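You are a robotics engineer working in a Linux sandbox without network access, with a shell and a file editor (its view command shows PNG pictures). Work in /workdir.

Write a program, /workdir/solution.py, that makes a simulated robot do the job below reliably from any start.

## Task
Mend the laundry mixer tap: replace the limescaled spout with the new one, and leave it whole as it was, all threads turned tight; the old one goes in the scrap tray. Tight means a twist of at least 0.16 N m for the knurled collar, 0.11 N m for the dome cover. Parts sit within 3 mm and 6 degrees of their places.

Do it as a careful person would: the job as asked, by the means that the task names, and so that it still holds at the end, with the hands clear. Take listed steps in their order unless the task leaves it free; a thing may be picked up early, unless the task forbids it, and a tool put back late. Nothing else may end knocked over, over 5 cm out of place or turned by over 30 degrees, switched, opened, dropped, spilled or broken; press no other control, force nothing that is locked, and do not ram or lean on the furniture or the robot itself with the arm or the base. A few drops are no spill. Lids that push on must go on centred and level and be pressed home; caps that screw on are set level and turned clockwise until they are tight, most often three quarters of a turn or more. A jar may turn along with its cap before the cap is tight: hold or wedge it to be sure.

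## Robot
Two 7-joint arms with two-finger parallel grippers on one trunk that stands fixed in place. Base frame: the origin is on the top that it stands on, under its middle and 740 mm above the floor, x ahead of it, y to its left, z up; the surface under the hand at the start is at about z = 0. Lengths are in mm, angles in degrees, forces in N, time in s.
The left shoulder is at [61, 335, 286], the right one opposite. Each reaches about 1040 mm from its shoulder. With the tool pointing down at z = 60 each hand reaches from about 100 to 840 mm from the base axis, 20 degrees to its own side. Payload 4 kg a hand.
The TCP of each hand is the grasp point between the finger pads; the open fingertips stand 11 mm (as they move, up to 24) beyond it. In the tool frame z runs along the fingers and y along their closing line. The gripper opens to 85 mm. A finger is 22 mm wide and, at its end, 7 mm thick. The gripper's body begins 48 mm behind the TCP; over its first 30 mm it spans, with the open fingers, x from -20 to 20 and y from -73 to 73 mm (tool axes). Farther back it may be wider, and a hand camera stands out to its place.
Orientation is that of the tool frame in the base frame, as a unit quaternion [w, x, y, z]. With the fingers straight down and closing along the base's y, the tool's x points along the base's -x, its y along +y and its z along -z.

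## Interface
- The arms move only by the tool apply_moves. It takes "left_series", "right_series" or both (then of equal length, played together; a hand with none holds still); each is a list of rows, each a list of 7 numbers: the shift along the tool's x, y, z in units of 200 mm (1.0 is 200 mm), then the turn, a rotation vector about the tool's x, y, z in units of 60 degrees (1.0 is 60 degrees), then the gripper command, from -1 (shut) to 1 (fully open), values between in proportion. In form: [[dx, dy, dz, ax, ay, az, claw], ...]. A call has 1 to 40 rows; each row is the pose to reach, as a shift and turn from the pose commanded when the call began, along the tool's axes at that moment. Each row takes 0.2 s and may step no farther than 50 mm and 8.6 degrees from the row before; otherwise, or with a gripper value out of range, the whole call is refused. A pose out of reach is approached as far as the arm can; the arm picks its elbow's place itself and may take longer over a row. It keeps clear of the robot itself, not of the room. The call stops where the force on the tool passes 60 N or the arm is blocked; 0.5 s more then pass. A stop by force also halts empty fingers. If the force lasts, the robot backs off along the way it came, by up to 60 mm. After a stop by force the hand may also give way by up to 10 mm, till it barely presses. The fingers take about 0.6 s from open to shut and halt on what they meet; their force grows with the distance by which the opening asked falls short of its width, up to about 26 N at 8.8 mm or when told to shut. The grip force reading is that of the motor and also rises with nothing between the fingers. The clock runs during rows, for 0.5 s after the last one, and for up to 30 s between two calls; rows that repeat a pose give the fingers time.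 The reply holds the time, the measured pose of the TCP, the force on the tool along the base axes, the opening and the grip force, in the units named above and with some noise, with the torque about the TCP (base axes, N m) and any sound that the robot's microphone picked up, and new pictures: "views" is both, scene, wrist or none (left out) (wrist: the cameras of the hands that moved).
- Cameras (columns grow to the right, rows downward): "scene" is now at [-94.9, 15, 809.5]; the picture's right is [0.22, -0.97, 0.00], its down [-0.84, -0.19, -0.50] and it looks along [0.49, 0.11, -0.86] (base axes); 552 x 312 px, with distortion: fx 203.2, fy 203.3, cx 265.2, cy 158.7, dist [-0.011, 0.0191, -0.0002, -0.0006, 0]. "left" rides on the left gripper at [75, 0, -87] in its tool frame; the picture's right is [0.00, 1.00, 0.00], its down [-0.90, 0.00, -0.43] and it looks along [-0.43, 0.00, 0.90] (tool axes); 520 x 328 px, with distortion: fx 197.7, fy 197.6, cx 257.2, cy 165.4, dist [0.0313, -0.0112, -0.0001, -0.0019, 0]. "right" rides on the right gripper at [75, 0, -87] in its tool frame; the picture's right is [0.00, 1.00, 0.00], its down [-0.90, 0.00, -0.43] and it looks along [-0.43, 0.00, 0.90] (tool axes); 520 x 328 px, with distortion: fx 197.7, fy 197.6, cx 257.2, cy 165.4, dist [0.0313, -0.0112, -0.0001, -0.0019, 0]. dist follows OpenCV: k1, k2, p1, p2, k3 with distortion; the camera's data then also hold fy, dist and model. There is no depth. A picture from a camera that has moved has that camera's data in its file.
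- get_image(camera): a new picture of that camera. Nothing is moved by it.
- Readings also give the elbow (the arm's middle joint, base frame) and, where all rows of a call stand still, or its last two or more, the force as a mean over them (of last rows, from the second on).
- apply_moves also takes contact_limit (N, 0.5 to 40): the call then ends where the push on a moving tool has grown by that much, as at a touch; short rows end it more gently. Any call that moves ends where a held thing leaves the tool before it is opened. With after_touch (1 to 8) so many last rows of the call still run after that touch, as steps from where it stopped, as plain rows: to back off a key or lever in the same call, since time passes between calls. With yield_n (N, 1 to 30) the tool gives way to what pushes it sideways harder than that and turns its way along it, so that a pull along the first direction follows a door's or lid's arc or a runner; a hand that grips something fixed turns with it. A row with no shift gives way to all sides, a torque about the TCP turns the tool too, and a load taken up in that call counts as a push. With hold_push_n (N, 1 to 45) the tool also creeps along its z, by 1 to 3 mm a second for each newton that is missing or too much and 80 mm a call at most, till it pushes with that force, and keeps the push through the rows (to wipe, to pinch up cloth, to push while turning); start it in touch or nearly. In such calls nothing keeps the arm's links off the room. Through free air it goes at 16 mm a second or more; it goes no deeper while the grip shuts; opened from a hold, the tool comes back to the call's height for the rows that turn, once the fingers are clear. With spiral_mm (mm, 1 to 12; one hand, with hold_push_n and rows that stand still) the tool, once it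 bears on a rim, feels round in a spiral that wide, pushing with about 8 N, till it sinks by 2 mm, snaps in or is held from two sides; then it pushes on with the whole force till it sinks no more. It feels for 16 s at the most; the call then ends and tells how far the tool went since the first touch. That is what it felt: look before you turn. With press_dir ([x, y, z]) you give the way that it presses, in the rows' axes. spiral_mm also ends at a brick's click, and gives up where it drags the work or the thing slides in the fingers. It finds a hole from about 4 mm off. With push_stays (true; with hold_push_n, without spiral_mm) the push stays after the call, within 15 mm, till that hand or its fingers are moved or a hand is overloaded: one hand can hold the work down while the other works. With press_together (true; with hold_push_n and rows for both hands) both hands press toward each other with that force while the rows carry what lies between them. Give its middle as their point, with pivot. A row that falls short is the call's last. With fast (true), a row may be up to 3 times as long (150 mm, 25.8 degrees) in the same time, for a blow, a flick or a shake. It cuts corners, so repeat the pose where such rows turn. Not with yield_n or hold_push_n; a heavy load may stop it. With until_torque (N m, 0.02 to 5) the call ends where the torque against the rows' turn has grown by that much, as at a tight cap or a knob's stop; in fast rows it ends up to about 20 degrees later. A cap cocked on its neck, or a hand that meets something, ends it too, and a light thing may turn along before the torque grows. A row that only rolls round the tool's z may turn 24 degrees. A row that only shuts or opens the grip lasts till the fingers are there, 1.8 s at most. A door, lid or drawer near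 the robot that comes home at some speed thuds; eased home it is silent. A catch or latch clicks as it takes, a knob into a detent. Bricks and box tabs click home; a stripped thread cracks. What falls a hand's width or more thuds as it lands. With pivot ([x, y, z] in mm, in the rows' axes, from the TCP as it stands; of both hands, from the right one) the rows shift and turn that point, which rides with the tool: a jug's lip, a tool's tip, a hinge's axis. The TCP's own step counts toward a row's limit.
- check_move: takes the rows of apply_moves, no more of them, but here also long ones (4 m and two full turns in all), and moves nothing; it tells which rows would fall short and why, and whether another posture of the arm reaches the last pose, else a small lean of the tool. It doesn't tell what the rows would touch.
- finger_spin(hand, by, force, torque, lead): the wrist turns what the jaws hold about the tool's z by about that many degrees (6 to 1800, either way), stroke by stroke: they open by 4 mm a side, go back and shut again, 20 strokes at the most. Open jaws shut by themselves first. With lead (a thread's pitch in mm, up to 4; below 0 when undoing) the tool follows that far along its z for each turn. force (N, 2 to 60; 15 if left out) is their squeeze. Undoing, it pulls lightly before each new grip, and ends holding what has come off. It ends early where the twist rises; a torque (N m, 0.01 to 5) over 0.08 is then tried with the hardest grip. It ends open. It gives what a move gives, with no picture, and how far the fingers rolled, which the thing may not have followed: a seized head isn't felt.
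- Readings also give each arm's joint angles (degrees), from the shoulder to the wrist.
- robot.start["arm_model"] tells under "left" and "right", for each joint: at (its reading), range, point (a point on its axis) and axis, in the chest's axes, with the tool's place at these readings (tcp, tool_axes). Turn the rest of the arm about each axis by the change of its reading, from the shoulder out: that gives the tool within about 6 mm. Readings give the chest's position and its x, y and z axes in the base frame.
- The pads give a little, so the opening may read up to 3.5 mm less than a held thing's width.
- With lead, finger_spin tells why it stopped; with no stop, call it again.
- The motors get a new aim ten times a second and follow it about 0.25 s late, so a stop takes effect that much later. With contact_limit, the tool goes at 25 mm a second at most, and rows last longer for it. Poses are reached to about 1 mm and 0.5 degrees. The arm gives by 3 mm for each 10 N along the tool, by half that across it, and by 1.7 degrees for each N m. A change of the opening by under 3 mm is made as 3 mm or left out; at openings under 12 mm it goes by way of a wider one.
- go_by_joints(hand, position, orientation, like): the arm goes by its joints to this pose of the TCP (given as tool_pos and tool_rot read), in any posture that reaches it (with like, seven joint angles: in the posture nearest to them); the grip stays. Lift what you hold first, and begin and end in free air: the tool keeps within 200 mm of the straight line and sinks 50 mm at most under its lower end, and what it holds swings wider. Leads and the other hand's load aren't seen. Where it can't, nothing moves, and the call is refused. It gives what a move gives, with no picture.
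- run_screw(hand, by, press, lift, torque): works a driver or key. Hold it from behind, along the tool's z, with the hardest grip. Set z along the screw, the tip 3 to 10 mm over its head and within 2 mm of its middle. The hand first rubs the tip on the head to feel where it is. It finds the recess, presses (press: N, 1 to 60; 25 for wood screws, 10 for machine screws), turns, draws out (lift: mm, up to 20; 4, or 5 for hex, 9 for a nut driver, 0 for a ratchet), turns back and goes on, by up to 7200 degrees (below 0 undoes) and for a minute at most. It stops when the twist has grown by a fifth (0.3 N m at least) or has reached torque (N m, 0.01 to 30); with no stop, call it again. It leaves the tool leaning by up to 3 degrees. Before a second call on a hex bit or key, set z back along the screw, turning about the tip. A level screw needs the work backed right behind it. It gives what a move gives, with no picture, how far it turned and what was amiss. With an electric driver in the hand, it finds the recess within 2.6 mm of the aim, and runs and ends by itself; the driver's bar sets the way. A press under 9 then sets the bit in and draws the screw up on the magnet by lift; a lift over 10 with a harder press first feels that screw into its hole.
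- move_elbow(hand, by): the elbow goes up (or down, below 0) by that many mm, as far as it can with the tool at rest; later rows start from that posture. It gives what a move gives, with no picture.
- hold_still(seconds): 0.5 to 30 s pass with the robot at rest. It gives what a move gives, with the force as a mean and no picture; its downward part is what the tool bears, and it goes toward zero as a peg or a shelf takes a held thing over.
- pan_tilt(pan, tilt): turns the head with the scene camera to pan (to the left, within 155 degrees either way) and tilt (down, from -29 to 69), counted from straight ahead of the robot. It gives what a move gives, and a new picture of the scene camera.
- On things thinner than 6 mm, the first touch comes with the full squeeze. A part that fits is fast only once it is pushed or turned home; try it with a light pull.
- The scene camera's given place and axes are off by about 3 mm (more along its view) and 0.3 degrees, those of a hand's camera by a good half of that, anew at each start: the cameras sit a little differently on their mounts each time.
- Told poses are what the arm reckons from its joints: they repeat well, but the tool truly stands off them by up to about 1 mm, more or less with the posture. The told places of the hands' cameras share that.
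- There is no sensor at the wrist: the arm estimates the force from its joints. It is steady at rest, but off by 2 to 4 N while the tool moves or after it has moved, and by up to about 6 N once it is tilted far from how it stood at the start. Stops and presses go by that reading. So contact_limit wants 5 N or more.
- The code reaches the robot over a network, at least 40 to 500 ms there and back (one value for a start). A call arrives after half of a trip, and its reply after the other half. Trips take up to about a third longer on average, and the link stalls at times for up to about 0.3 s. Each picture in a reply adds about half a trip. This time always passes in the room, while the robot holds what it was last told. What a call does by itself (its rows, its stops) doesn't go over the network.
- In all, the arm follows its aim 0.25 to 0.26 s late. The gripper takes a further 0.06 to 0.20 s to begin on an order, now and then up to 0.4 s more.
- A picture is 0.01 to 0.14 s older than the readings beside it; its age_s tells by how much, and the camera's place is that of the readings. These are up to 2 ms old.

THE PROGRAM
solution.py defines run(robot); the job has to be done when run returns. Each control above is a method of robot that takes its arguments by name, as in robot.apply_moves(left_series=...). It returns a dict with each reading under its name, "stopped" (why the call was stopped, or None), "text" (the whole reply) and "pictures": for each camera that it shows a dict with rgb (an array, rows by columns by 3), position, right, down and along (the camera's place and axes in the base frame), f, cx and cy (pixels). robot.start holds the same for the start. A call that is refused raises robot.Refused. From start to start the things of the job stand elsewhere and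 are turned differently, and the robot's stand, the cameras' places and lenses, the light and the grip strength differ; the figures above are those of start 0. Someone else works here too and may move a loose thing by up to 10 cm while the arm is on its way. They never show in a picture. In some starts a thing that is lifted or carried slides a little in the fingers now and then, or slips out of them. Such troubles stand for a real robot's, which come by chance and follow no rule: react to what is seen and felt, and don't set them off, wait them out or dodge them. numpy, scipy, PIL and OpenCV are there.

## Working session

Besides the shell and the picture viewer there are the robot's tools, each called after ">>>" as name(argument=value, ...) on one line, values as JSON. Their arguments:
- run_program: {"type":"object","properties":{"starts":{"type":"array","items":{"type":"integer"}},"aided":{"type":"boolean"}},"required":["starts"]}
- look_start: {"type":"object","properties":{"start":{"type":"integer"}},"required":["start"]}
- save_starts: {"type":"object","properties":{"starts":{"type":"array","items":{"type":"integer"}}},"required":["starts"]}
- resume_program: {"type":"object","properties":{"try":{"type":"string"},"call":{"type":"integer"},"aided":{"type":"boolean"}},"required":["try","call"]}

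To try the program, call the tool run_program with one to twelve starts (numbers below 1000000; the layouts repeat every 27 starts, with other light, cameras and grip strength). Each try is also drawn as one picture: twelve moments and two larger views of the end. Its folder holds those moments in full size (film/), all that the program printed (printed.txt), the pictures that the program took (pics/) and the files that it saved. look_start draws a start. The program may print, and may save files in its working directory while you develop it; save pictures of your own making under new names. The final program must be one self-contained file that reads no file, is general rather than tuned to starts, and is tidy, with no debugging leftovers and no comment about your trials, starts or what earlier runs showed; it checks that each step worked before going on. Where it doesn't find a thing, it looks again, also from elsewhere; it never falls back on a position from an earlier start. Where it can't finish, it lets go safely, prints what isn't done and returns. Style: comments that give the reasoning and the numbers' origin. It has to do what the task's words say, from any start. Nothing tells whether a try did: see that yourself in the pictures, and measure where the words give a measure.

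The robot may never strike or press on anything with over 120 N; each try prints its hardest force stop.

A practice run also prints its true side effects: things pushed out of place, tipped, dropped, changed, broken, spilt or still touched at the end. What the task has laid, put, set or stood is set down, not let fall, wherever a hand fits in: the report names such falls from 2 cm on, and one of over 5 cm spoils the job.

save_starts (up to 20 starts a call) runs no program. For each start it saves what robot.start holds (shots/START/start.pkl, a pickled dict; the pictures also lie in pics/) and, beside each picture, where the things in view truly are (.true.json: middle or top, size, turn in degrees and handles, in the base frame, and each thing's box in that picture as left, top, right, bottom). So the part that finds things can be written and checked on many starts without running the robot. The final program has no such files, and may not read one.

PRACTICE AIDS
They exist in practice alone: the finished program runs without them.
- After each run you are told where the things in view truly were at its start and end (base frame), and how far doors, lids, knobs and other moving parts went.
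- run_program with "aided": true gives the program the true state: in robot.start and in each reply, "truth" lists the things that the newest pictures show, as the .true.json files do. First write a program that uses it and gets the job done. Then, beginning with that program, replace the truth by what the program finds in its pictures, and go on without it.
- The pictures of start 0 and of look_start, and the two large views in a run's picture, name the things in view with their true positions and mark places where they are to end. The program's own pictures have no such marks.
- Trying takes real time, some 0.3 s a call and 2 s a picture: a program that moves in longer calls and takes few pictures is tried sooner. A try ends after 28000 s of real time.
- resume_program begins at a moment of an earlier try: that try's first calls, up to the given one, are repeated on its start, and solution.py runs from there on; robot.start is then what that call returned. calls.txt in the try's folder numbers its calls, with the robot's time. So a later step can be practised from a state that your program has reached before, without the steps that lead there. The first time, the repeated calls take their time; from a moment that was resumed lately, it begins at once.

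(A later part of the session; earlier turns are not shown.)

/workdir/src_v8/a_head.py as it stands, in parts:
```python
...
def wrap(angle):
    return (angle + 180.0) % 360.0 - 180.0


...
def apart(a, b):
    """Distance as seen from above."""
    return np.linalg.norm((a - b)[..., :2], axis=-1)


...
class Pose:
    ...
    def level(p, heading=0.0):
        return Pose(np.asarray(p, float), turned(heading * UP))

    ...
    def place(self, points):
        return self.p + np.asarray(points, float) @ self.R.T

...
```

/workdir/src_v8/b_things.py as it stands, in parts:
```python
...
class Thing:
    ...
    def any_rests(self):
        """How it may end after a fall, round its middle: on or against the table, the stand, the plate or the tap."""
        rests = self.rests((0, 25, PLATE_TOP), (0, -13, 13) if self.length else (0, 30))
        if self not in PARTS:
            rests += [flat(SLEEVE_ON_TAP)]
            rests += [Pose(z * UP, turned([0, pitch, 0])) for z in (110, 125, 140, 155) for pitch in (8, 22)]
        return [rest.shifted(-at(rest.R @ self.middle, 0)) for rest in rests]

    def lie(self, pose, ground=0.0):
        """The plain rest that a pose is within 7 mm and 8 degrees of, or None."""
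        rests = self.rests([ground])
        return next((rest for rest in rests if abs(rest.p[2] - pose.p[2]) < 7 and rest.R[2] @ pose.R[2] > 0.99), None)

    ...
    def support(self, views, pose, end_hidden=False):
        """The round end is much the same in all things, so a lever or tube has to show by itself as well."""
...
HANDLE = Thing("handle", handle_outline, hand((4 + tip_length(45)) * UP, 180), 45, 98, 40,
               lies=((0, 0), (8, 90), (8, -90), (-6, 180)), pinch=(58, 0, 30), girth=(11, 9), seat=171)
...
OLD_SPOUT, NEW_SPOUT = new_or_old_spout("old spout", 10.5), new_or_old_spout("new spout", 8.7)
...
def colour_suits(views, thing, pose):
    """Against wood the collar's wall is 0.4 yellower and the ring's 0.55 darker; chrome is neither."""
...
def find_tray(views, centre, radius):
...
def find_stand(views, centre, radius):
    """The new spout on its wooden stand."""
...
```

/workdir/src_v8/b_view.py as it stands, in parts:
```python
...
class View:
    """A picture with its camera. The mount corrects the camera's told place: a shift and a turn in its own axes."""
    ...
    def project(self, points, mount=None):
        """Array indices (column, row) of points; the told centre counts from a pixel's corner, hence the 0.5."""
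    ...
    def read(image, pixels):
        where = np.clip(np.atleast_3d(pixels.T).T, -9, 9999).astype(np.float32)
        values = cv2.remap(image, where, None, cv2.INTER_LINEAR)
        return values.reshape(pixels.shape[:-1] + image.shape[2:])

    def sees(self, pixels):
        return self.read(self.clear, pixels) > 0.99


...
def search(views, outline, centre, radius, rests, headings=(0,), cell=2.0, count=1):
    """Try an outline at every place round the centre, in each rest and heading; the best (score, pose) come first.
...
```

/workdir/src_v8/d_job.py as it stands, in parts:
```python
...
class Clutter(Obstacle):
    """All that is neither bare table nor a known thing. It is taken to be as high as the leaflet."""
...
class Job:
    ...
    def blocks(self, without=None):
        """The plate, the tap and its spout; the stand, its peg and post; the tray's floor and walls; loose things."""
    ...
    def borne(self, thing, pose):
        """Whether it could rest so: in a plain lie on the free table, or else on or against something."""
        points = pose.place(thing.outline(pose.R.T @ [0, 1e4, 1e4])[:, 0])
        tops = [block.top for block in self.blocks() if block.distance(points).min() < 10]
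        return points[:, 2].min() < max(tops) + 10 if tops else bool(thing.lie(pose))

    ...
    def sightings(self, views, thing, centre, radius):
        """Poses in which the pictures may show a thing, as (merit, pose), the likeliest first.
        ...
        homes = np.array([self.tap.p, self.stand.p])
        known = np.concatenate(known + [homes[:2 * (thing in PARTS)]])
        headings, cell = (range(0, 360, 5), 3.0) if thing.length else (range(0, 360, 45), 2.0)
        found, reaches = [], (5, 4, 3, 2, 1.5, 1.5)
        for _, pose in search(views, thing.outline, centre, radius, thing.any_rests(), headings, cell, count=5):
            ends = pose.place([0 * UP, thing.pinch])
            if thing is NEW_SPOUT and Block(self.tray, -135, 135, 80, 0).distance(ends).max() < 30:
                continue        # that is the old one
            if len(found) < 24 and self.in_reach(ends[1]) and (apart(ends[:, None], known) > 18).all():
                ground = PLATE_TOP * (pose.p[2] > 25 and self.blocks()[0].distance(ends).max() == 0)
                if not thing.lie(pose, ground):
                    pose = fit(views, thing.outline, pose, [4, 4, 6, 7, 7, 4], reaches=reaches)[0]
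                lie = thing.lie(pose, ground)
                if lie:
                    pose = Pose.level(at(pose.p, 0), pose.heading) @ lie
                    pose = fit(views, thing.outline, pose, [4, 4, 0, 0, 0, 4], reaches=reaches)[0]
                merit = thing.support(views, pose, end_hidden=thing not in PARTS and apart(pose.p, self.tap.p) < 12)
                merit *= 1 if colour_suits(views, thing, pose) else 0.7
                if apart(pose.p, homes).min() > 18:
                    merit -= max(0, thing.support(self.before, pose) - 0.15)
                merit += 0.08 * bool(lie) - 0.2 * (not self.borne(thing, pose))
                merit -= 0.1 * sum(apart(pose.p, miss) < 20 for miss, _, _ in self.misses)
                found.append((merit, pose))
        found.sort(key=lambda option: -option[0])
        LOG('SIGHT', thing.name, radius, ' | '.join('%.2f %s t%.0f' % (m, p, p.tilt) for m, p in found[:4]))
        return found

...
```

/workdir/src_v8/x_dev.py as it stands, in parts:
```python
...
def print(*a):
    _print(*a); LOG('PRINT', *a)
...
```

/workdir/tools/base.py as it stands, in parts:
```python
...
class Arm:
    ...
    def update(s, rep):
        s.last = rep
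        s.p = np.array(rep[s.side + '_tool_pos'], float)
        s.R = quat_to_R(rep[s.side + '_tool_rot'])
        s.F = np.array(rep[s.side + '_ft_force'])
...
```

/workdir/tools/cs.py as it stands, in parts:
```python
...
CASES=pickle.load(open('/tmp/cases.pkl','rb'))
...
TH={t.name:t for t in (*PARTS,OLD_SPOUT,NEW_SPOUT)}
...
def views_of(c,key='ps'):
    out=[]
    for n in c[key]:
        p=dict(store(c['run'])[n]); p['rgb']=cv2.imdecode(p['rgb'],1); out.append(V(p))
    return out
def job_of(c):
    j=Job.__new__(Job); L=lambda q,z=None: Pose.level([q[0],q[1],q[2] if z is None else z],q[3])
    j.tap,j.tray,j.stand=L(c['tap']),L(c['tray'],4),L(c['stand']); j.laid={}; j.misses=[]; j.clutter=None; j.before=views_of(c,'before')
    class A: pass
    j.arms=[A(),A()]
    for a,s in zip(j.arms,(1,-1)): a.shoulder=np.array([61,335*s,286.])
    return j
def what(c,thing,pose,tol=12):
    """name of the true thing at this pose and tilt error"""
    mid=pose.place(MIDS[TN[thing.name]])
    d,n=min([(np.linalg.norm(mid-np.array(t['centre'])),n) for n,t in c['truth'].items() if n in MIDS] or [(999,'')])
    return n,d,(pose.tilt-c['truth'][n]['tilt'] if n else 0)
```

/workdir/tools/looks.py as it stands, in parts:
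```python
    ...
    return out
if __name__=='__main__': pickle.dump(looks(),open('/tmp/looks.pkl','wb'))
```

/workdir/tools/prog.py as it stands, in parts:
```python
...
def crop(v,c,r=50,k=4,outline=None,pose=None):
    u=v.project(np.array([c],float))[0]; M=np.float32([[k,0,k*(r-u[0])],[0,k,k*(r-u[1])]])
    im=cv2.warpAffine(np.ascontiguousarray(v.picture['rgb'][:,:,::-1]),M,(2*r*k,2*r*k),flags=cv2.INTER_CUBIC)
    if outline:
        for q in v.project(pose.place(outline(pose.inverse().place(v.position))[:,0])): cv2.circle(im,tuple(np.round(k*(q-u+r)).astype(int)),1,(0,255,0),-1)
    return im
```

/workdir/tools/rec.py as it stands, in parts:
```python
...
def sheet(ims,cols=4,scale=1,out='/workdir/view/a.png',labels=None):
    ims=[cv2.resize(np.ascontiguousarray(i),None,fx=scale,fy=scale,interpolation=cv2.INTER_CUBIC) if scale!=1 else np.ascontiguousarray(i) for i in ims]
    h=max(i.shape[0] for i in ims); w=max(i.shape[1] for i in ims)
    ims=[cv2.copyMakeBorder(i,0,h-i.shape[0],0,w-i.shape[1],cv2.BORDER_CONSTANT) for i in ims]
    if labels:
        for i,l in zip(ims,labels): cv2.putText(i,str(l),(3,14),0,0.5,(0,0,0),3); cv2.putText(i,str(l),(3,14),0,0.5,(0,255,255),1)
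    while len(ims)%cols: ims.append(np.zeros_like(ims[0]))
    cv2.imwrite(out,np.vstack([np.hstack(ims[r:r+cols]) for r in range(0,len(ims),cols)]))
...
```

View /workdir/runs/041_start1004/film.png

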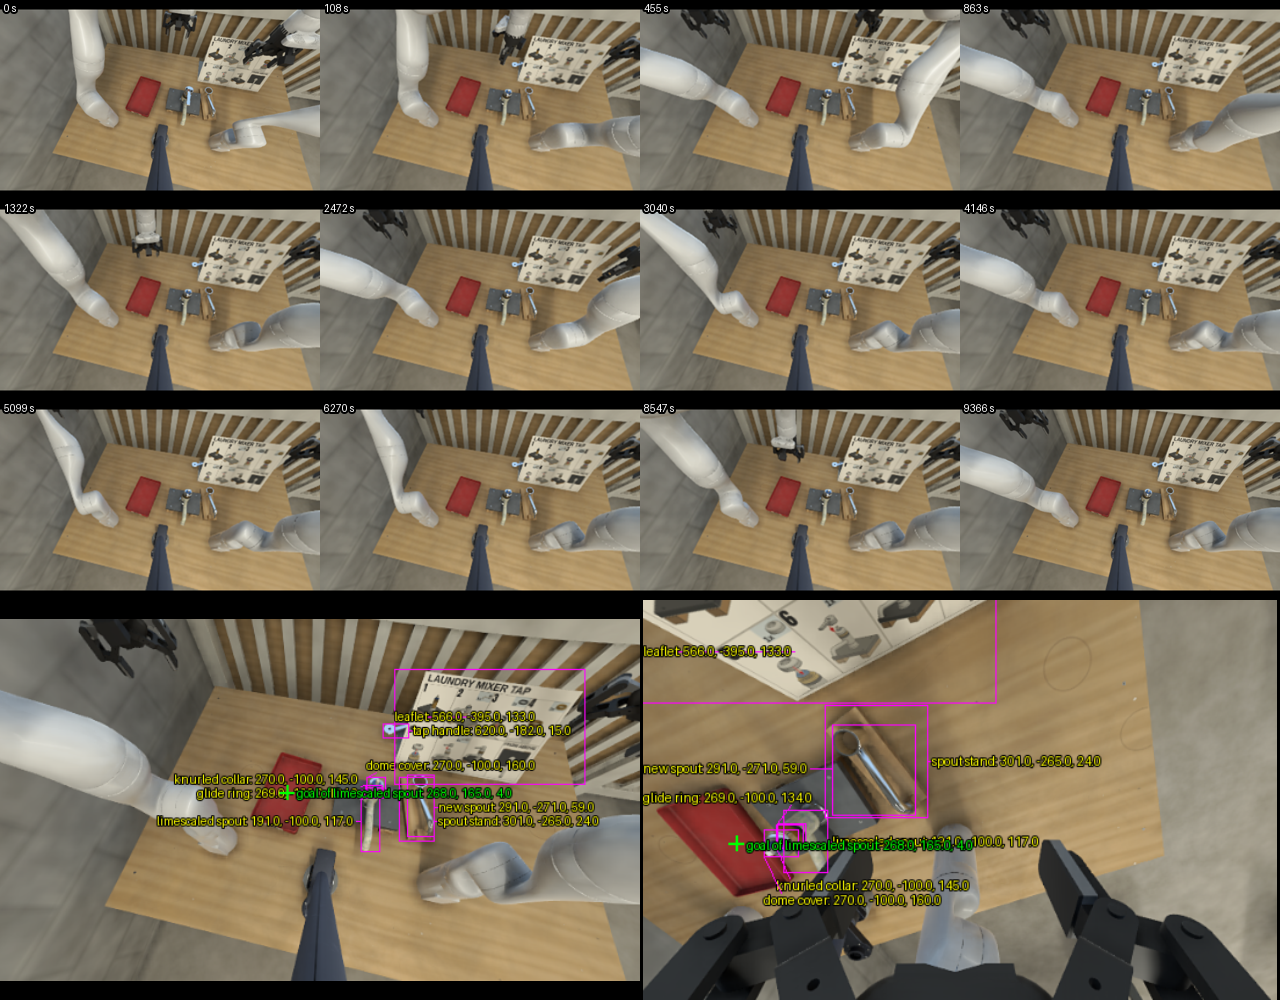

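```bash
cd /workdir && ls runs/041_start1004 runs/041_start1004/pics | head -30; ls runs/041_start1004/pics | wc -l; head -c 1500 runs/041_start1004/calls.txt; echo; grep -n -i "force\|stop" runs/041_start1004/calls.txt | head; cat mk; cat src/z_rec.py src/x_dev.py
```

```text
runs/041_start1004:
calls.txt
film
film.png
pics
printed.txt
solution.py

runs/041_start1004/pics:
000_left.json
000_left.png
000_right.json
000_right.png
000_scene.json
000_scene.png
008_scene.json
008_scene.png
010_right.json
010_right.png
013_right.json
013_right.png
015_right.json
015_right.png
018_right.json
018_right.png
022_right.json
022_right.png
024_right.json
024_right.png
027_right.json
2190
1 4.9 s apply_moves
2 7.3 s apply_moves
3 9.8 s move_elbow
4 14.8 s apply_moves
5 17.2 s apply_moves
6 17.6 s get_image
7 22.0 s apply_moves
8 22.4 s get_image
9 26.4 s apply_moves
10 26.8 s get_image
11 30.8 s apply_moves
12 31.1 s get_image
13 35.0 s apply_moves
14 35.4 s get_image
15 39.8 s apply_moves
16 42.4 s apply_moves
17 42.7 s get_image
18 47.3 s apply_moves
19 47.6 s get_image
20 52.2 s apply_moves
21 52.6 s get_image
22 56.2 s apply_moves
23 59.6 s apply_moves
24 64.5 s apply_moves
25 66.3 s apply_moves
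26 67.6 s apply_moves
27 69.0 s apply_moves
28 70.0 s apply_moves
29 71.1 s apply_moves
30 72.9 s apply_moves
31 74.8 s apply_moves
32 78.1 s apply_moves
33 80.5 s apply_moves
34 83.4 s apply_moves
35 84.6 s apply_moves
36 86.5 s apply_moves
37 89.5 s apply_moves
38 91.3 s apply_moves
39 92.7 s apply_moves
40 94.2 s apply_moves
41 95.2 s apply_moves
42 96.2 s apply_moves
43 98.0 s apply_moves
44 99.7 s apply_moves
45 100.9 s apply_moves
46 103.0 s apply_moves
47 104.6 s apply_moves
48 107.9 s apply_moves
49 108.2 s get_image
50 112.8 s apply_moves
51 113.2 s get_image
52 117.9 s apply_moves
53 120.1 s move_elbow
54 120.4 s get_image
55 126.7 s apply_moves
56 131.8 s apply_moves
57 134.0 s apply_moves
58 135.1 s apply_moves
59 138.8 s apply_moves
60 139.1 s get_image
61 143.7 s apply_moves
62 144.1 s get_image
63 147.3 s apply_moves
64 147.7 s get_image
65 151.7 s apply_moves
66 153.5 s apply_moves
67 153.9 s get_image
68 158.1 s apply_moves
69 159.9 s apply_moves
7
#!/bin/bash
cd /workdir; cat src/a_head.py src/b_view.py src/b_things.py src/c_arm.py src/d_job.py src/z_rec.py src/x_dev.py "$@" > solution.py; python -c "
import ast;ast.parse(open('/workdir/solution.py').read())"
import pickle as _pk, sys as _sys, time as _time, os as _os
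_LOG = open('log.txt', 'w')
def LOG(*a):
    _LOG.write(' '.join(map(str, a)) + '\n'); _LOG.flush()
class Rec:
    def __init__(s, robot):
        s._r = robot; s.start = robot.start; s.Refused = robot.Refused; s.n = 0; s.last = robot.start; s.t0 = _time.process_time()
        _os.makedirs('rec', exist_ok=True)
        _pk.dump(dict(robot.start), open('start.pkl', 'wb'))
        s.f = open('pics.pkl', 'wb')
    def __getattr__(s, name):
        f = getattr(s._r, name)
        def call(**kw):
            rep = f(**kw); s.n += 1
            fr = _sys._getframe(1); st = []
            while fr and len(st) < 6 and fr.f_code.co_name not in ('run', '<module>'):
                if fr.f_code.co_name not in ('_play', '<lambda>', '<listcomp>'): st.append(fr.f_code.co_name)
                fr = fr.f_back
            where = '<'.join(st[:4])
            if 'left_tool_pos' in rep: s.last = rep
            for cam, pic in (rep.get('pictures') or {}).items():
                d = dict(pic); ok, enc = cv2.imencode('.png', np.ascontiguousarray(d['rgb'])); d['rgb'] = enc
                d.update(n=s.n, cam=cam, where=where, truth=rep.get('truth'), state={k: v for k, v in s.last.items() if k not in ('pictures', 'truth', 'text', 'arm_model')})
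                _pk.dump(d, s.f); s.f.flush()
            if name == 'get_image':
                LOG('#%d pic %s %s' % (s.n, kw['camera'], where)); return rep
            if name == 'check_move':
                LOG('#%d check %s' % (s.n, rep['text'][:300])); return rep
            side = kw.get('hand') or ('left' if 'left_series' in kw else 'right')
            w, x, y, z = rep[side + '_tool_rot']; R = Rotation.from_quat([x, y, z, w]).as_matrix()
            extra = [l[:200] for l in rep['text'].split('\n') if not l.startswith(('left_', 'right_', 'chest', 'head ', 't:', 'left joints', 'right joints'))]
            f1 = lambda v: ' '.join('%.1f' % x for x in v)
            LOG('#%d t%.0f %s %s p %s h %.1f tl %s F %s Mz %.2f w %.1f g %.0f J %s' % (s.n, rep['t'], side[0], where, f1(rep[side + '_tool_pos']), heading_of(R[:, 0]), f1(np.degrees(R[:2, 2])), f1(rep[side + '_ft_force']), rep[side + '_moment'][2], rep[side + '_opening'], rep[side + '_gripper_force'], ' '.join('%.0f' % j for j in rep[side + '_joint angles'])), *extra)
            return rep
        return call
NAMES = {'handle': 'tap handle', 'dome cover': 'dome cover', 'collar': 'knurled collar', 'glide ring': 'glide ring', 'old spout': 'limescaled spout'}
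MIDS = {'tap handle': (38, 0, 19.5), 'new spout': (78, 0, 39), 'limescaled spout': (78, 0, 39), 'dome cover': (0, 0, 9), 'knurled collar': (0, 0, 6), 'glide ring': (0, 0, 4)}
def true_pose(rep, name):
    for t in rep.get('truth') or []:
        if t['name'] == name:
            c = np.array(t.get('centre', t.get('top')), float); d = t['yaw'] - 90
            R = turned(d * UP)
            if 'spout' in name or 'handle' in name: R = R @ turned([0, t['tilt'], 0])
            P = Pose(c - R @ MIDS.get(name, (0, 0, 4)), R); P.info = t
            return P
Pose.__repr__ = lambda s: '(%.1f %.1f %.1f h%.1f)' % (*s.p, s.heading)
def DEV(job, name, pose=None):
    if not job.robot.start.get('truth'): return
    name = NAMES.get(name, name)
    P = true_pose(job.robot.get_image(camera=job.arm.side), name)
    if P is None: P = true_pose(job.robot.get_image(camera='scene'), name)
    if P is None: return LOG('TRUE', name, None)
    if pose is not None:
        return LOG('TRUE', name, P.info['centre'], 'tilt', P.info['tilt'], 'ERR', np.round(pose.place(MIDS[name]) - P.info['centre'], 1), round(pose.tilt - P.info['tilt']))
    tap = true_pose(job.robot.start, 'dome cover'); h = true_pose(job.robot.start, 'tap handle').heading
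    LOG('TRUE', name, np.round(P.p - at(tap.p, 0), 1), 'turn', round(wrap(P.heading - h), 1), 'tilt', P.info['tilt'])
_run, _print = run, print
def print(*a):
    _print(*a); LOG('PRINT', *a)
def run(robot):
    robot = Rec(robot)
    for n in ('dome cover', 'tap handle', 'new spout', 'mixer scrap'): LOG('TRUE', n, true_pose(robot.start, n))
    try: _run(robot)
    except Exception:
        import traceback; LOG('CRASH', traceback.format_exc()); raise
    LOG('END t', robot.last['t'], 'cpu %.0f' % (_time.process_time() - robot.t0))
```

```bash
cd /workdir && cat tools/rec.py | head -60; cat tools/prog.py; cat tools/cases.py | head -50; cat runs/041_start1004/pics/022_right.json; ls runs/041_start1004/film
```

```text
import pickle, cv2, numpy as np, glob
def pics(run):
    out=[]
    with open(f'/workdir/runs/{run}/pics.pkl','rb') as f:
        while True:
            try: d=pickle.load(f)
            except EOFError: break
            d['rgb']=cv2.imdecode(d['rgb'],1); out.append(d)
    return out
def sheet(ims,cols=4,scale=1,out='/workdir/view/a.png',labels=None):
    ims=[cv2.resize(np.ascontiguousarray(i),None,fx=scale,fy=scale,interpolation=cv2.INTER_CUBIC) if scale!=1 else np.ascontiguousarray(i) for i in ims]
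    h=max(i.shape[0] for i in ims); w=max(i.shape[1] for i in ims)
    ims=[cv2.copyMakeBorder(i,0,h-i.shape[0],0,w-i.shape[1],cv2.BORDER_CONSTANT) for i in ims]
    if labels:
        for i,l in zip(ims,labels): cv2.putText(i,str(l),(3,14),0,0.5,(0,0,0),3); cv2.putText(i,str(l),(3,14),0,0.5,(0,255,255),1)
    while len(ims)%cols: ims.append(np.zeros_like(ims[0]))
    cv2.imwrite(out,np.vstack([np.hstack(ims[r:r+cols]) for r in range(0,len(ims),cols)]))
def show(ps,cols=4,scale=0.9,out='/workdir/view/a.png'):
    sheet([p['rgb'][:,:,::-1] for p in ps],cols,scale,out,['%d %s'%(p['n'],p['where']) for p in ps])
import sys; sys.path.insert(0,'/workdir/tools')
from rec import *
src=''.join(open('/workdir/src/'+f).read() for f in ('a_head.py','b_view.py','b_things.py','c_arm.py','d_job.py'))
def LOG(*a): pass
def DEV(*a): pass
exec(src)
Pose.__repr__ = lambda s: '(%.1f %.1f %.1f h%.1f)' % (*s.p, s.heading)
def V(p):
    return View(p, None if p['cam']=='scene' else p['state'][p['cam']+'_opening'])
def crop(v,c,r=50,k=4,outline=None,pose=None):
    u=v.project(np.array([c],float))[0]; M=np.float32([[k,0,k*(r-u[0])],[0,k,k*(r-u[1])]])
    im=cv2.warpAffine(np.ascontiguousarray(v.picture['rgb'][:,:,::-1]),M,(2*r*k,2*r*k),flags=cv2.INTER_CUBIC)
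    if outline:
        for q in v.project(pose.place(outline(pose.inverse().place(v.position))[:,0])): cv2.circle(im,tuple(np.round(k*(q-u+r)).astype(int)),1,(0,255,0),-1)
    return im
"""all sightings of the recorded runs: pictures, truth, the job's state"""
import sys,re,glob,pickle,numpy as np
sys.path.insert(0,'/workdir/tools')
def raw(run):
    out={}
    with open(f'/workdir/runs/{run}/pics.pkl','rb') as f:
        while True:
            try: d=pickle.load(f)
            except EOFError: break
            out[d['n']]=d
    return out
def pose(s): return [float(x) for x in re.search(r'\((\S+) (\S+) (\S+) h(\S+)\)',s).groups()]
cases=[]
for batch in sys.argv[1:]:
  for d in sorted(glob.glob(f'/workdir/runs/{batch}_start*')):
    run=d.split('/')[-1]; P=raw(run); last=[]; st={}; before=[]; seen={}
    for l in open(d+'/log.txt'):
        m=re.match(r'#(\d+) pic (\w+) (\S+)',l)
        if m and ('circle' in m.group(3) or 'close_looks' in m.group(3)):
            k=4 if 'close_looks' in m.group(3) and 'circle' not in m.group(3) else 3
            last.append(int(m.group(1)))
            if 'circle<survey' in m.group(3): before=last[-4:]
        if l.startswith(('TAP','STEM')): st['tap']=pose(l)
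        if l.startswith('TRAY '): st['tray']=pose(l)
        if l.startswith('SPOUT'): st['stand']=pose(l)
        m=re.match(r'SIGHT (.*?) (170|50) (\S+) (\(.*?\)) t(\d+)',l)
        if m:
            ps=[P[n] for n in last[-k:]]; truth={}
            for p in ps: truth.update({t['name']:t for t in p['truth'] or []})
            c=dict(run=run,name=m.group(1),radius=int(m.group(2)),merit=float(m.group(3)),pose=pose(m.group(4))+[float(m.group(5))],ps=last[-k:],before=before,truth=truth,**st)
            key=(c['name'],c['radius'],tuple(np.round(np.array(c['pose'][:2])/25)),round(c['pose'][4]/20))
            if key in seen: continue
            seen[key]=1; cases.append(c)
    pickle.dump({n:P[n] for c in cases if c['run']==run for n in c['ps']+c['before']},open(f'/tmp/pics_{run}.pkl','wb'))
pickle.dump(cases,open('/tmp/cases.pkl','wb')); print(len(cases))
import collections; print(collections.Counter((c['name'],c['radius']) for c in cases))
{"position": [237.4, -183.6, 386.6], "right": [0.6856, 0.728, 0.001], "down": [0.6568, -0.6191, 0.4304], "along": [0.314, -0.2944, -0.9027], "f": 197.7, "cx": 257.2, "cy": 165.4, "fy": 197.6, "dist": [0.0313, -0.0112, -0.0001, -0.0019, 0], "model": "radial", "age_s": 0.115}00_0s.png
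01_108s.png
02_455s.png
03_863s.png
04_1322s.png
05_2472s.png
06_3040s.png
07_4146s.png
08_5099s.png
09_6270s.png
10_8547s.png
11_9366s.png
```

```bash
cd /workdir && cat > tools/raw.py <<'E'
"""pictures of a run without the recorder"""
import json,glob,cv2,numpy as np
def rawpics(run):
    out=[]
    for j in glob.glob(f'/workdir/runs/{run}/pics/*.json'):
        d=json.load(open(j)); n,cam=j.split('/')[-1][:-5].split('_')[:2]
        d.update(n=int(n),cam=cam,path=j[:-5]+'.png',where=''); out.append(d)
    return sorted(out,key=lambda d:d['n'])
def load(d):
    d=dict(d); d['rgb']=cv2.imread(d['path'])[:,:,::-1].copy(); return d
E
cat > /tmp/a.py <<'E'
exec(open('/workdir/tools/prog.py').read()); from raw import *
P=rawpics('041_start1004'); c=np.array([620,-182,15.])
ims=[];lab=[]
for d in P:
    if d['cam']=='scene' or d['n']>900 or d['n']<40: continue
    if apart(np.array(d['position']),c)<260:
        v=View(load(d),85); u=v.project(c[None])
        if v.sees(u)[0]:
            ims.append(crop(v,c,50,2)); lab.append('%d %s'%(d['n'],np.round(d['position']).astype(int)))
print(len(ims)); sheet(ims[:24],6,1,labels=lab[:24])
E
python /tmp/a.py
```

```text
39
```

View /workdir/view/a.png

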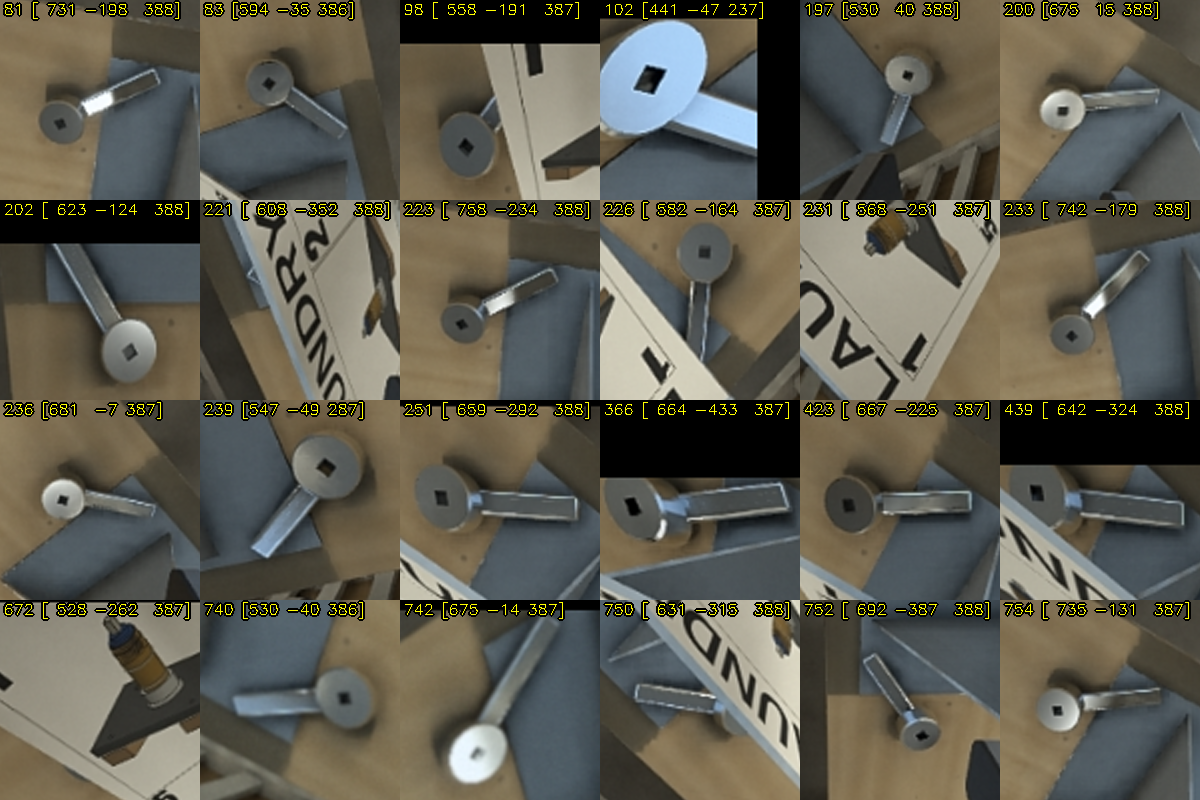

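```bash
cd /workdir && cat tools/cs.py; python - <<'E'
import sys; sys.path.insert(0,'/workdir/tools')
from raw import *
P=rawpics('041_start1004')
for d in P:
    if 40<d['n']<300: print(d['n'],d['cam'][0],np.round(d['position']).astype(int),end=' | ')
E
```

```text
exec(open('/workdir/tools/prog.py').read())
import pickle
CASES=pickle.load(open('/tmp/cases.pkl','rb'))
TN={'handle':'tap handle','dome cover':'dome cover','collar':'knurled collar','glide ring':'glide ring','old spout':'limescaled spout','new spout':'new spout'}
MIDS={'tap handle':(38,0,19.5),'new spout':(78,0,39),'limescaled spout':(78,0,39),'dome cover':(0,0,9),'knurled collar':(0,0,6),'glide ring':(0,0,4)}
TH={t.name:t for t in (*PARTS,OLD_SPOUT,NEW_SPOUT)}
@functools.lru_cache(1)
def store(run): return pickle.load(open(f'/tmp/pics_{run}.pkl','rb'))
def views_of(c,key='ps'):
    out=[]
    for n in c[key]:
        p=dict(store(c['run'])[n]); p['rgb']=cv2.imdecode(p['rgb'],1); out.append(V(p))
    return out
def job_of(c):
    j=Job.__new__(Job); L=lambda q,z=None: Pose.level([q[0],q[1],q[2] if z is None else z],q[3])
    j.tap,j.tray,j.stand=L(c['tap']),L(c['tray'],4),L(c['stand']); j.laid={}; j.misses=[]; j.clutter=None; j.before=views_of(c,'before')
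    class A: pass
    j.arms=[A(),A()]
    for a,s in zip(j.arms,(1,-1)): a.shoulder=np.array([61,335*s,286.])
    return j
def what(c,thing,pose,tol=12):
    """name of the true thing at this pose and tilt error"""
    mid=pose.place(MIDS[TN[thing.name]])
    d,n=min([(np.linalg.norm(mid-np.array(t['centre'])),n) for n,t in c['truth'].items() if n in MIDS] or [(999,'')])
    return n,d,(pose.tilt-c['truth'][n]['tilt'] if n else 0)
64 l [420  21 387] | 66 l [ 444 -170  387] | 70 l [268 -95 388] | 78 r [ 451 -435  387] | 81 r [ 731 -198  388] | 83 r [594 -35 386] | 87 r [ 345 -179  336] | 95 r [ 281 -284  286] | 98 r [ 558 -191  387] | 102 r [441 -47 237] | 108 r [ 170 -100  336] | 115 r [294  29 387] | 117 r [477  77 387] | 120 r [ 427 -107  387] | 124 r [273 -70 286] | 129 r [321 176 236] | 134 r [196 209 236] | 138 r [128   3 236] | 148 l [262 136 237] | 152 l [281  65 237] | 157 l [507  70 237] | 161 l [503 200 237] | 168 r [ 369 -356  388] | 171 r [ 506 -223  387] | 174 r [ 323 -171  387] | 180 r [ 43 -29 386] | 183 r [178 106 386] | 185 r [227 -79 386] | 189 r [ 274 -307  388] | 191 r [ 274 -131  386] | 193 r [  99 -125  386] | 197 r [530  40 388] | 200 r [675  15 388] | 202 r [ 623 -124  388] | 209 l [614 -10 387] | 211 l [710  72 387] | 213 l [709 356 387] | 216 l [632 290 387] | 221 r [ 608 -352  388] | 223 r [ 758 -234  388] | 226 r [ 582 -164  387] | 231 r [ 568 -251  387] | 233 r [ 742 -179  388] | 236 r [681  -7 387] | 239 r [547 -49 287] | 246 r [ 341 -532  336] | 249 r [ 685 -504  388] | 251 r [ 659 -292  388] | 253 r [ 329 -280  386] | 260 l [370 355 387] | 262 l [507 223 387] | 264 l [323 171 387] | 268 l [178   4 237] | 273 l [314 -52 287] | 277 l [355 196 237] | 281 l [241 227 237] | 288 l [284 115 238] | 292 l [414 115 237] | 296 l [413 341 238] | 
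```

```bash
cd /workdir && cat > /tmp/a.py <<'E'
exec(open('/workdir/tools/cs.py').read()); from raw import *
P={d['n']:d for d in rawpics('041_start1004') if d['cam']!='scene' and d['n']>0}
def vs(*ns): return [View(load(P[n]),85) for n in ns]
j=Job.__new__(Job); j.tap=Pose.level([270,-100,0],180); j.before=vs(10,13,15,18)
j.tray=find_tray(j.before,j.tap.p,450); j.stand=find_stand(j.before,j.tap.p,400); j.laid={NEW_SPOUT:j.stand}; j.misses=[]; j.clutter=None
j.clutter=Clutter(j.before,j.tap.p,j.blocks())
class A: pass
j.arms=[A(),A()]
for a,s in zip(j.arms,(1,-1)): a.shoulder=np.array([61,335*s,286.])
def LOG(*a): print(*a)
for ns,c,r in (((78,81,83),None,170),((221,223,226),(650,-250,0),170),((197,200,202),(650,0,0),170),((87,95,98,102),(520,-170,0),50),((231,233,236,239),(620,-180,0),50)):
    V_=vs(*ns)
    if c is None: c=np.mean([v.position for v in V_],0)*[1,1,0]
    print(ns,np.round(c))
    f=j.sightings(V_,HANDLE,np.array(c,float),r)
    for m,p in f:
        if apart(p.place(HANDLE.middle),np.array([620,-182,0]))<40:
            print('  near',round(m,2),p,round(p.tilt),'sup',round(HANDLE.support(V_,p),2),'before',round(HANDLE.support(j.before,p),2),'col',colour_suits(V_,HANDLE,p),'lie',HANDLE.lie(p),'borne',j.borne(HANDLE,p))
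E
python /tmp/a.py
```

```text
(78, 81, 83) [ 592. -223.    0.]
SIGHT handle 170 0.45 (680.9 -285.8 105.2 h95.3) t94 | 0.42 (493.9 -348.6 22.5 h-83.3) t90 | 0.39 (491.9 -435.1 32.4 h81.0) t93 | 0.34 (681.1 -255.5 103.2 h96.3) t94
(221, 223, 226) [ 650 -250    0]
SIGHT handle 170 0.35 (500.4 -448.6 22.0 h85.0) t90 | 0.34 (532.1 -376.8 92.7 h-94.6) t77 | 0.33 (506.7 -375.3 16.6 h-85.7) t86 | 0.32 (514.5 -352.2 45.5 h-79.6) t89
(197, 200, 202) [650   0   0]
SIGHT handle 170 0.46 (743.5 130.7 70.7 h28.3) t92 | 0.45 (753.0 105.6 66.3 h15.5) t91 | 0.44 (744.5 131.2 68.3 h27.6) t93 | 0.43 (754.1 136.5 56.1 h28.8) t93
(87, 95, 98, 102) [ 520 -170    0]
SIGHT handle 50 0.35 (576.7 -166.3 22.0 h168.8) t90 | 0.34 (501.7 -159.1 22.5 h4.1) t90 | 0.32 (486.1 -159.1 22.5 h4.4) t90 | 0.31 (487.5 -159.0 22.5 h4.3) t90
(231, 233, 236, 239) [ 620 -180    0]
SIGHT handle 50 0.62 (597.1 -148.5 29.5 h-57.0) t174 | 0.62 (597.1 -148.7 29.5 h-56.9) t174 | 0.61 (597.1 -148.5 29.5 h-57.0) t174 | 0.61 (597.1 -148.6 29.5 h-57.0) t174
  near 0.62 (597.1 -148.5 29.5 h-57.0) 174 sup 0.54 before 0.02 col True lie (0.0 0.0 29.5 h0.0) borne True
  near 0.62 (597.1 -148.7 29.5 h-56.9) 174 sup 0.54 before 0.02 col True lie (0.0 0.0 29.5 h0.0) borne True
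  near 0.61 (597.1 -148.5 29.5 h-57.0) 174 sup 0.53 before 0.02 col True lie (0.0 0.0 29.5 h0.0) borne True
  near 0.61 (597.1 -148.6 29.5 h-57.0) 174 sup 0.53 before 0.02 col True lie (0.0 0.0 29.5 h0.0) borne True
  near 0.46 (594.3 -149.7 0.0 h-48.4) 0 sup 0.38 before 0.02 col True lie (0.0 0.0 0.0 h0.0) borne True
  near 0.43 (594.6 -142.4 5.9 h-54.6) 16 sup 0.43 before 0.02 col True lie None borne True
  near 0.37 (598.5 -147.8 8.4 h-48.4) 3 sup 0.37 before 0.02 col True lie None borne True
  near 0.35 (588.5 -152.7 28.6 h-69.1) 104 sup 0.35 before 0.02 col True lie None borne True
  near 0.34 (605.7 -140.1 22.5 h-42.5) 90 sup 0.26 before 0.02 col True lie (0.0 0.0 22.5 h0.0) borne True
  near 0.34 (636.9 -160.2 22.0 h-95.8) 90 sup 0.26 before 0.1 col True lie (0.0 0.0 22.0 h0.0) borne True
  near 0.34 (593.3 -151.0 22.0 h-72.0) 90 sup 0.26 before 0.02 col True lie (0.0 0.0 22.0 h0.0) borne True
  near 0.31 (585.3 -155.1 22.6 h-62.8) 96 sup 0.31 before 0.02 col True lie None borne True
  near 0.3 (605.1 -139.5 20.2 h-42.1) 104 sup 0.3 before 0.02 col True lie None borne True
  near 0.26 (636.9 -151.5 22.5 h-95.5) 93 sup 0.26 before 0.02 col True lie None borne True
```

```bash
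cd /workdir && sed -i '/^for ns,c,r in/,$d' /tmp/a.py && cp /tmp/a.py /tmp/j1004.py && cat >> /tmp/a.py <<'E'
for ns,c in (((78,81,83),(592,-223,0)),((221,223,226),(650,-250,0)),((197,200,202),(650,0,0))):
    V_=vs(*ns)
    f=search(V_,HANDLE.outline,np.array(c,float),170,HANDLE.any_rests(),range(0,360,5),3.0,count=25)
    print(ns,'top',[round(s,2) for s,_ in f[:3]],'24th',round(f[23][0],2))
    k=0
    for i,(s,p) in enumerate(f):
        if apart(p.p,np.array([597,-148,0]))<12 and abs(wrap(p.heading+57))<12 and k<4:
            k+=1; print('  rank',i,round(s,2),p,round(p.tilt),'sup',round(HANDLE.support(V_,p),2))
sheet([v.picture['rgb'][:,:,::-1] for v in vs(78,81,83,221,223,226)],3,0.85)
E
python /tmp/a.py
```

```text
(78, 81, 83) top [0.57, 0.55, 0.55] 24th 0.46
  rank 45 0.44 (594.6 -149.1 29.5 h-55.0) 174 sup 0.58
  rank 77 0.42 (596.1 -147.0 31.8 h-55.0) 161 sup 0.56
  rank 93 0.41 (595.9 -152.9 0.0 h-50.0) 0 sup 0.39
  rank 104 0.4 (593.6 -144.7 5.0 h-55.0) 13 sup 0.45
(221, 223, 226) top [0.54, 0.54, 0.53] 24th 0.48
  rank 76 0.43 (597.1 -150.0 31.8 h-55.0) 161 sup 0.57
  rank 146 0.4 (595.6 -149.1 29.5 h-55.0) 174 sup 0.51
  rank 149 0.4 (594.6 -147.7 5.0 h-55.0) 13 sup 0.4
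  rank 339 0.36 (596.7 -150.7 0.0 h-55.0) 0 sup 0.33
(197, 200, 202) top [0.7, 0.69, 0.68] 24th 0.58
  rank 291 0.43 (599.3 -141.3 50.8 h-45.0) 173 sup 0.37
  rank 356 0.41 (597.3 -139.3 25.0 h-45.0) 0 sup 0.43
  rank 374 0.4 (597.6 -141.3 30.0 h-50.0) 13 sup 0.26
  rank 404 0.39 (598.9 -137.9 54.5 h-45.0) 174 sup 0.32
```

View /workdir/view/a.png

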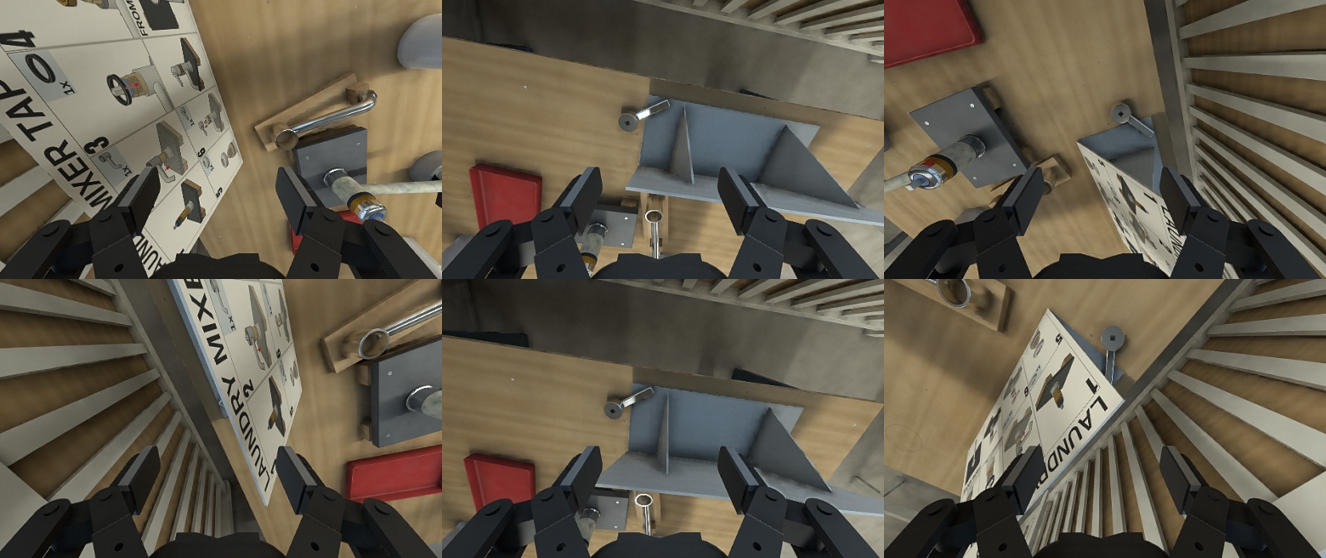

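```bash
cd /workdir && cp /tmp/j1004.py /tmp/a.py && cat >> /tmp/a.py <<'E'
import time
src2=open('/workdir/src/d_job.py').read()
for lim in (24,60,200):
    ns_={}; exec(src2.replace('len(found) < 24','len(found) < %d'%lim),globals()); 
    for ns,c in (((78,81,83),(592,-223,0)),((221,223,226),(650,-250,0)),((197,200,202),(650,0,0))):
        t=time.time(); f=Job.sightings(j,vs(*ns),HANDLE,np.array(c,float),170); print(lim,len(f),round(time.time()-t,1))
E
python /tmp/a.py; ls /tmp/cases.pkl /tmp/pics_*.pkl | wc -l; ls runs | sed 's/_start.*//' | uniq -c | tr '\n' ' '
```

```text
SIGHT handle 170 0.38 (493.4 -348.7 22.5 h-81.7) t90 | 0.38 (491.9 -435.7 32.5 h81.0) t94 | 0.34 (681.0 -255.8 103.7 h96.3) t94 | 0.31 (680.9 -286.2 105.2 h95.2) t94
24 24 6.2
SIGHT handle 170 0.35 (500.4 -448.6 22.0 h85.0) t90 | 0.34 (532.1 -376.8 92.7 h-94.6) t77 | 0.33 (506.7 -375.3 16.6 h-85.7) t86 | 0.32 (514.5 -352.2 45.5 h-79.6) t89
24 24 6.4
SIGHT handle 170 0.46 (743.5 130.7 70.7 h28.3) t92 | 0.45 (753.0 105.6 66.3 h15.5) t91 | 0.44 (744.5 131.2 68.3 h27.6) t93 | 0.43 (754.1 136.5 56.1 h28.8) t93
24 24 6.1
SIGHT handle 170 0.64 (596.0 -149.9 29.5 h-56.6) t174 | 0.56 (596.1 -149.0 32.8 h-53.1) t161 | 0.51 (490.8 -436.9 14.1 h79.1) t85 | 0.43 (494.8 -418.1 22.0 h82.0) t90
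60 60 8.7
SIGHT handle 170 0.46 (518.9 -448.8 41.2 h93.3) t85 | 0.36 (515.9 -310.7 49.9 h-96.5) t81 | 0.35 (500.4 -448.6 22.0 h85.0) t90 | 0.35 (509.6 -352.9 21.7 h-90.2) t92
60 60 8.4
SIGHT handle 170 0.46 (743.5 130.7 70.7 h28.3) t92 | 0.45 (749.8 104.0 72.0 h14.7) t92 | 0.45 (753.0 105.6 66.3 h15.5) t91 | 0.44 (744.5 131.2 68.3 h27.6) t93
60 60 8.4
SIGHT handle 170 0.65 (596.0 -149.9 29.5 h-56.6) t174 | 0.64 (596.0 -149.9 29.5 h-56.6) t174 | 0.56 (595.4 -150.2 0.0 h-51.8) t0 | 0.56 (596.1 -149.0 32.8 h-53.1) t161
200 180 16.2
SIGHT handle 170 0.61 (597.2 -150.2 29.5 h-56.3) t174 | 0.61 (597.2 -150.2 29.5 h-56.3) t174 | 0.60 (597.1 -150.1 29.5 h-56.2) t174 | 0.59 (597.0 -150.0 29.5 h-56.2) t174
200 171 15.3
SIGHT handle 170 0.61 (594.8 -140.1 10.0 h-54.8) t17 | 0.52 (603.6 -145.9 16.2 h-51.6) t14 | 0.50 (596.9 -139.5 51.5 h-58.3) t179 | 0.46 (743.5 130.7 70.7 h28.3) t92
200 105 11.5
41
      1 003       1 004       1 005       1 006       1 007       1 008       1 009       1 010       1 011       1 012       1 013       1 014       1 015       1 016       3 017       1 018       2 019      12 020       1 021       1 022       4 023      12 024       1 025      12 026       6 027       1 028       6 029       8 030      12 031      12 032       8 033       6 034       6 035      12 036      12 037      12 038      12 039      12 040      12 041 
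```

```bash
cd /workdir && nproc && python tools/cases.py 030 031 032 033 034 035 036 037 038 039 040 && cat > /tmp/ev.py <<'E'
exec(open('/workdir/tools/cs.py').read())
import multiprocessing as mp, sys
cv2.setNumThreads(1)
exec(open('/workdir/src/d_job.py').read().replace('len(found) < 24','len(found) < 999').replace("found.sort(key=lambda option: -option[0])",""))
def one(i):
    c=CASES[i]; th=TH[c['name']]; j=job_of(c); V_=views_of(c)
    if th is not NEW_SPOUT: j.laid={}
    p=Pose.level(c['pose'][:3],c['pose'][3])
    centre=np.mean([v.position for v in V_],0)*[1,1,0] if c['radius']==170 else p.place(th.middle)*[1,1,0]
    f=j.sightings(V_,th,centre,c['radius'])
    return i,[(m,what(c,th,q),q.p,q.tilt) for m,q in f]
if __name__=='__main__':
    with mp.Pool(int(sys.argv[1])) as pool: R=pool.map(one,range(len(CASES)),4)
    pickle.dump(R,open('/tmp/ev.pkl','wb'))
E
(OMP_NUM_THREADS=1 OPENBLAS_NUM_THREADS=1 timeout 570 python /tmp/ev.py $(nproc); echo done)
```

```text
2
1257
Counter({('new spout', 170): 403, ('new spout', 50): 179, ('collar', 170): 132, ('handle', 170): 100, ('glide ring', 170): 88, ('handle', 50): 88, ('glide ring', 50): 67, ('old spout', 170): 62, ('old spout', 50): 42, ('dome cover', 170): 37, ('collar', 50): 34, ('dome cover', 50): 25})
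done
```

```bash
cd /workdir && pkill -f /tmp/ev.py; sed -i 's/range(len(CASES)),4)/[i for i,c in enumerate(CASES) if (i%4==0 if c["radius"]==50 else i%16==0)],2)/' /tmp/ev.py && (time OMP_NUM_THREADS=1 OPENBLAS_NUM_THREADS=1 python /tmp/ev.py 2) 2>&1 | tail -4
```

```text
Still running in the background as job /tmp/bash_jobs.1000/9593c20b36bb (pid 13556).
```

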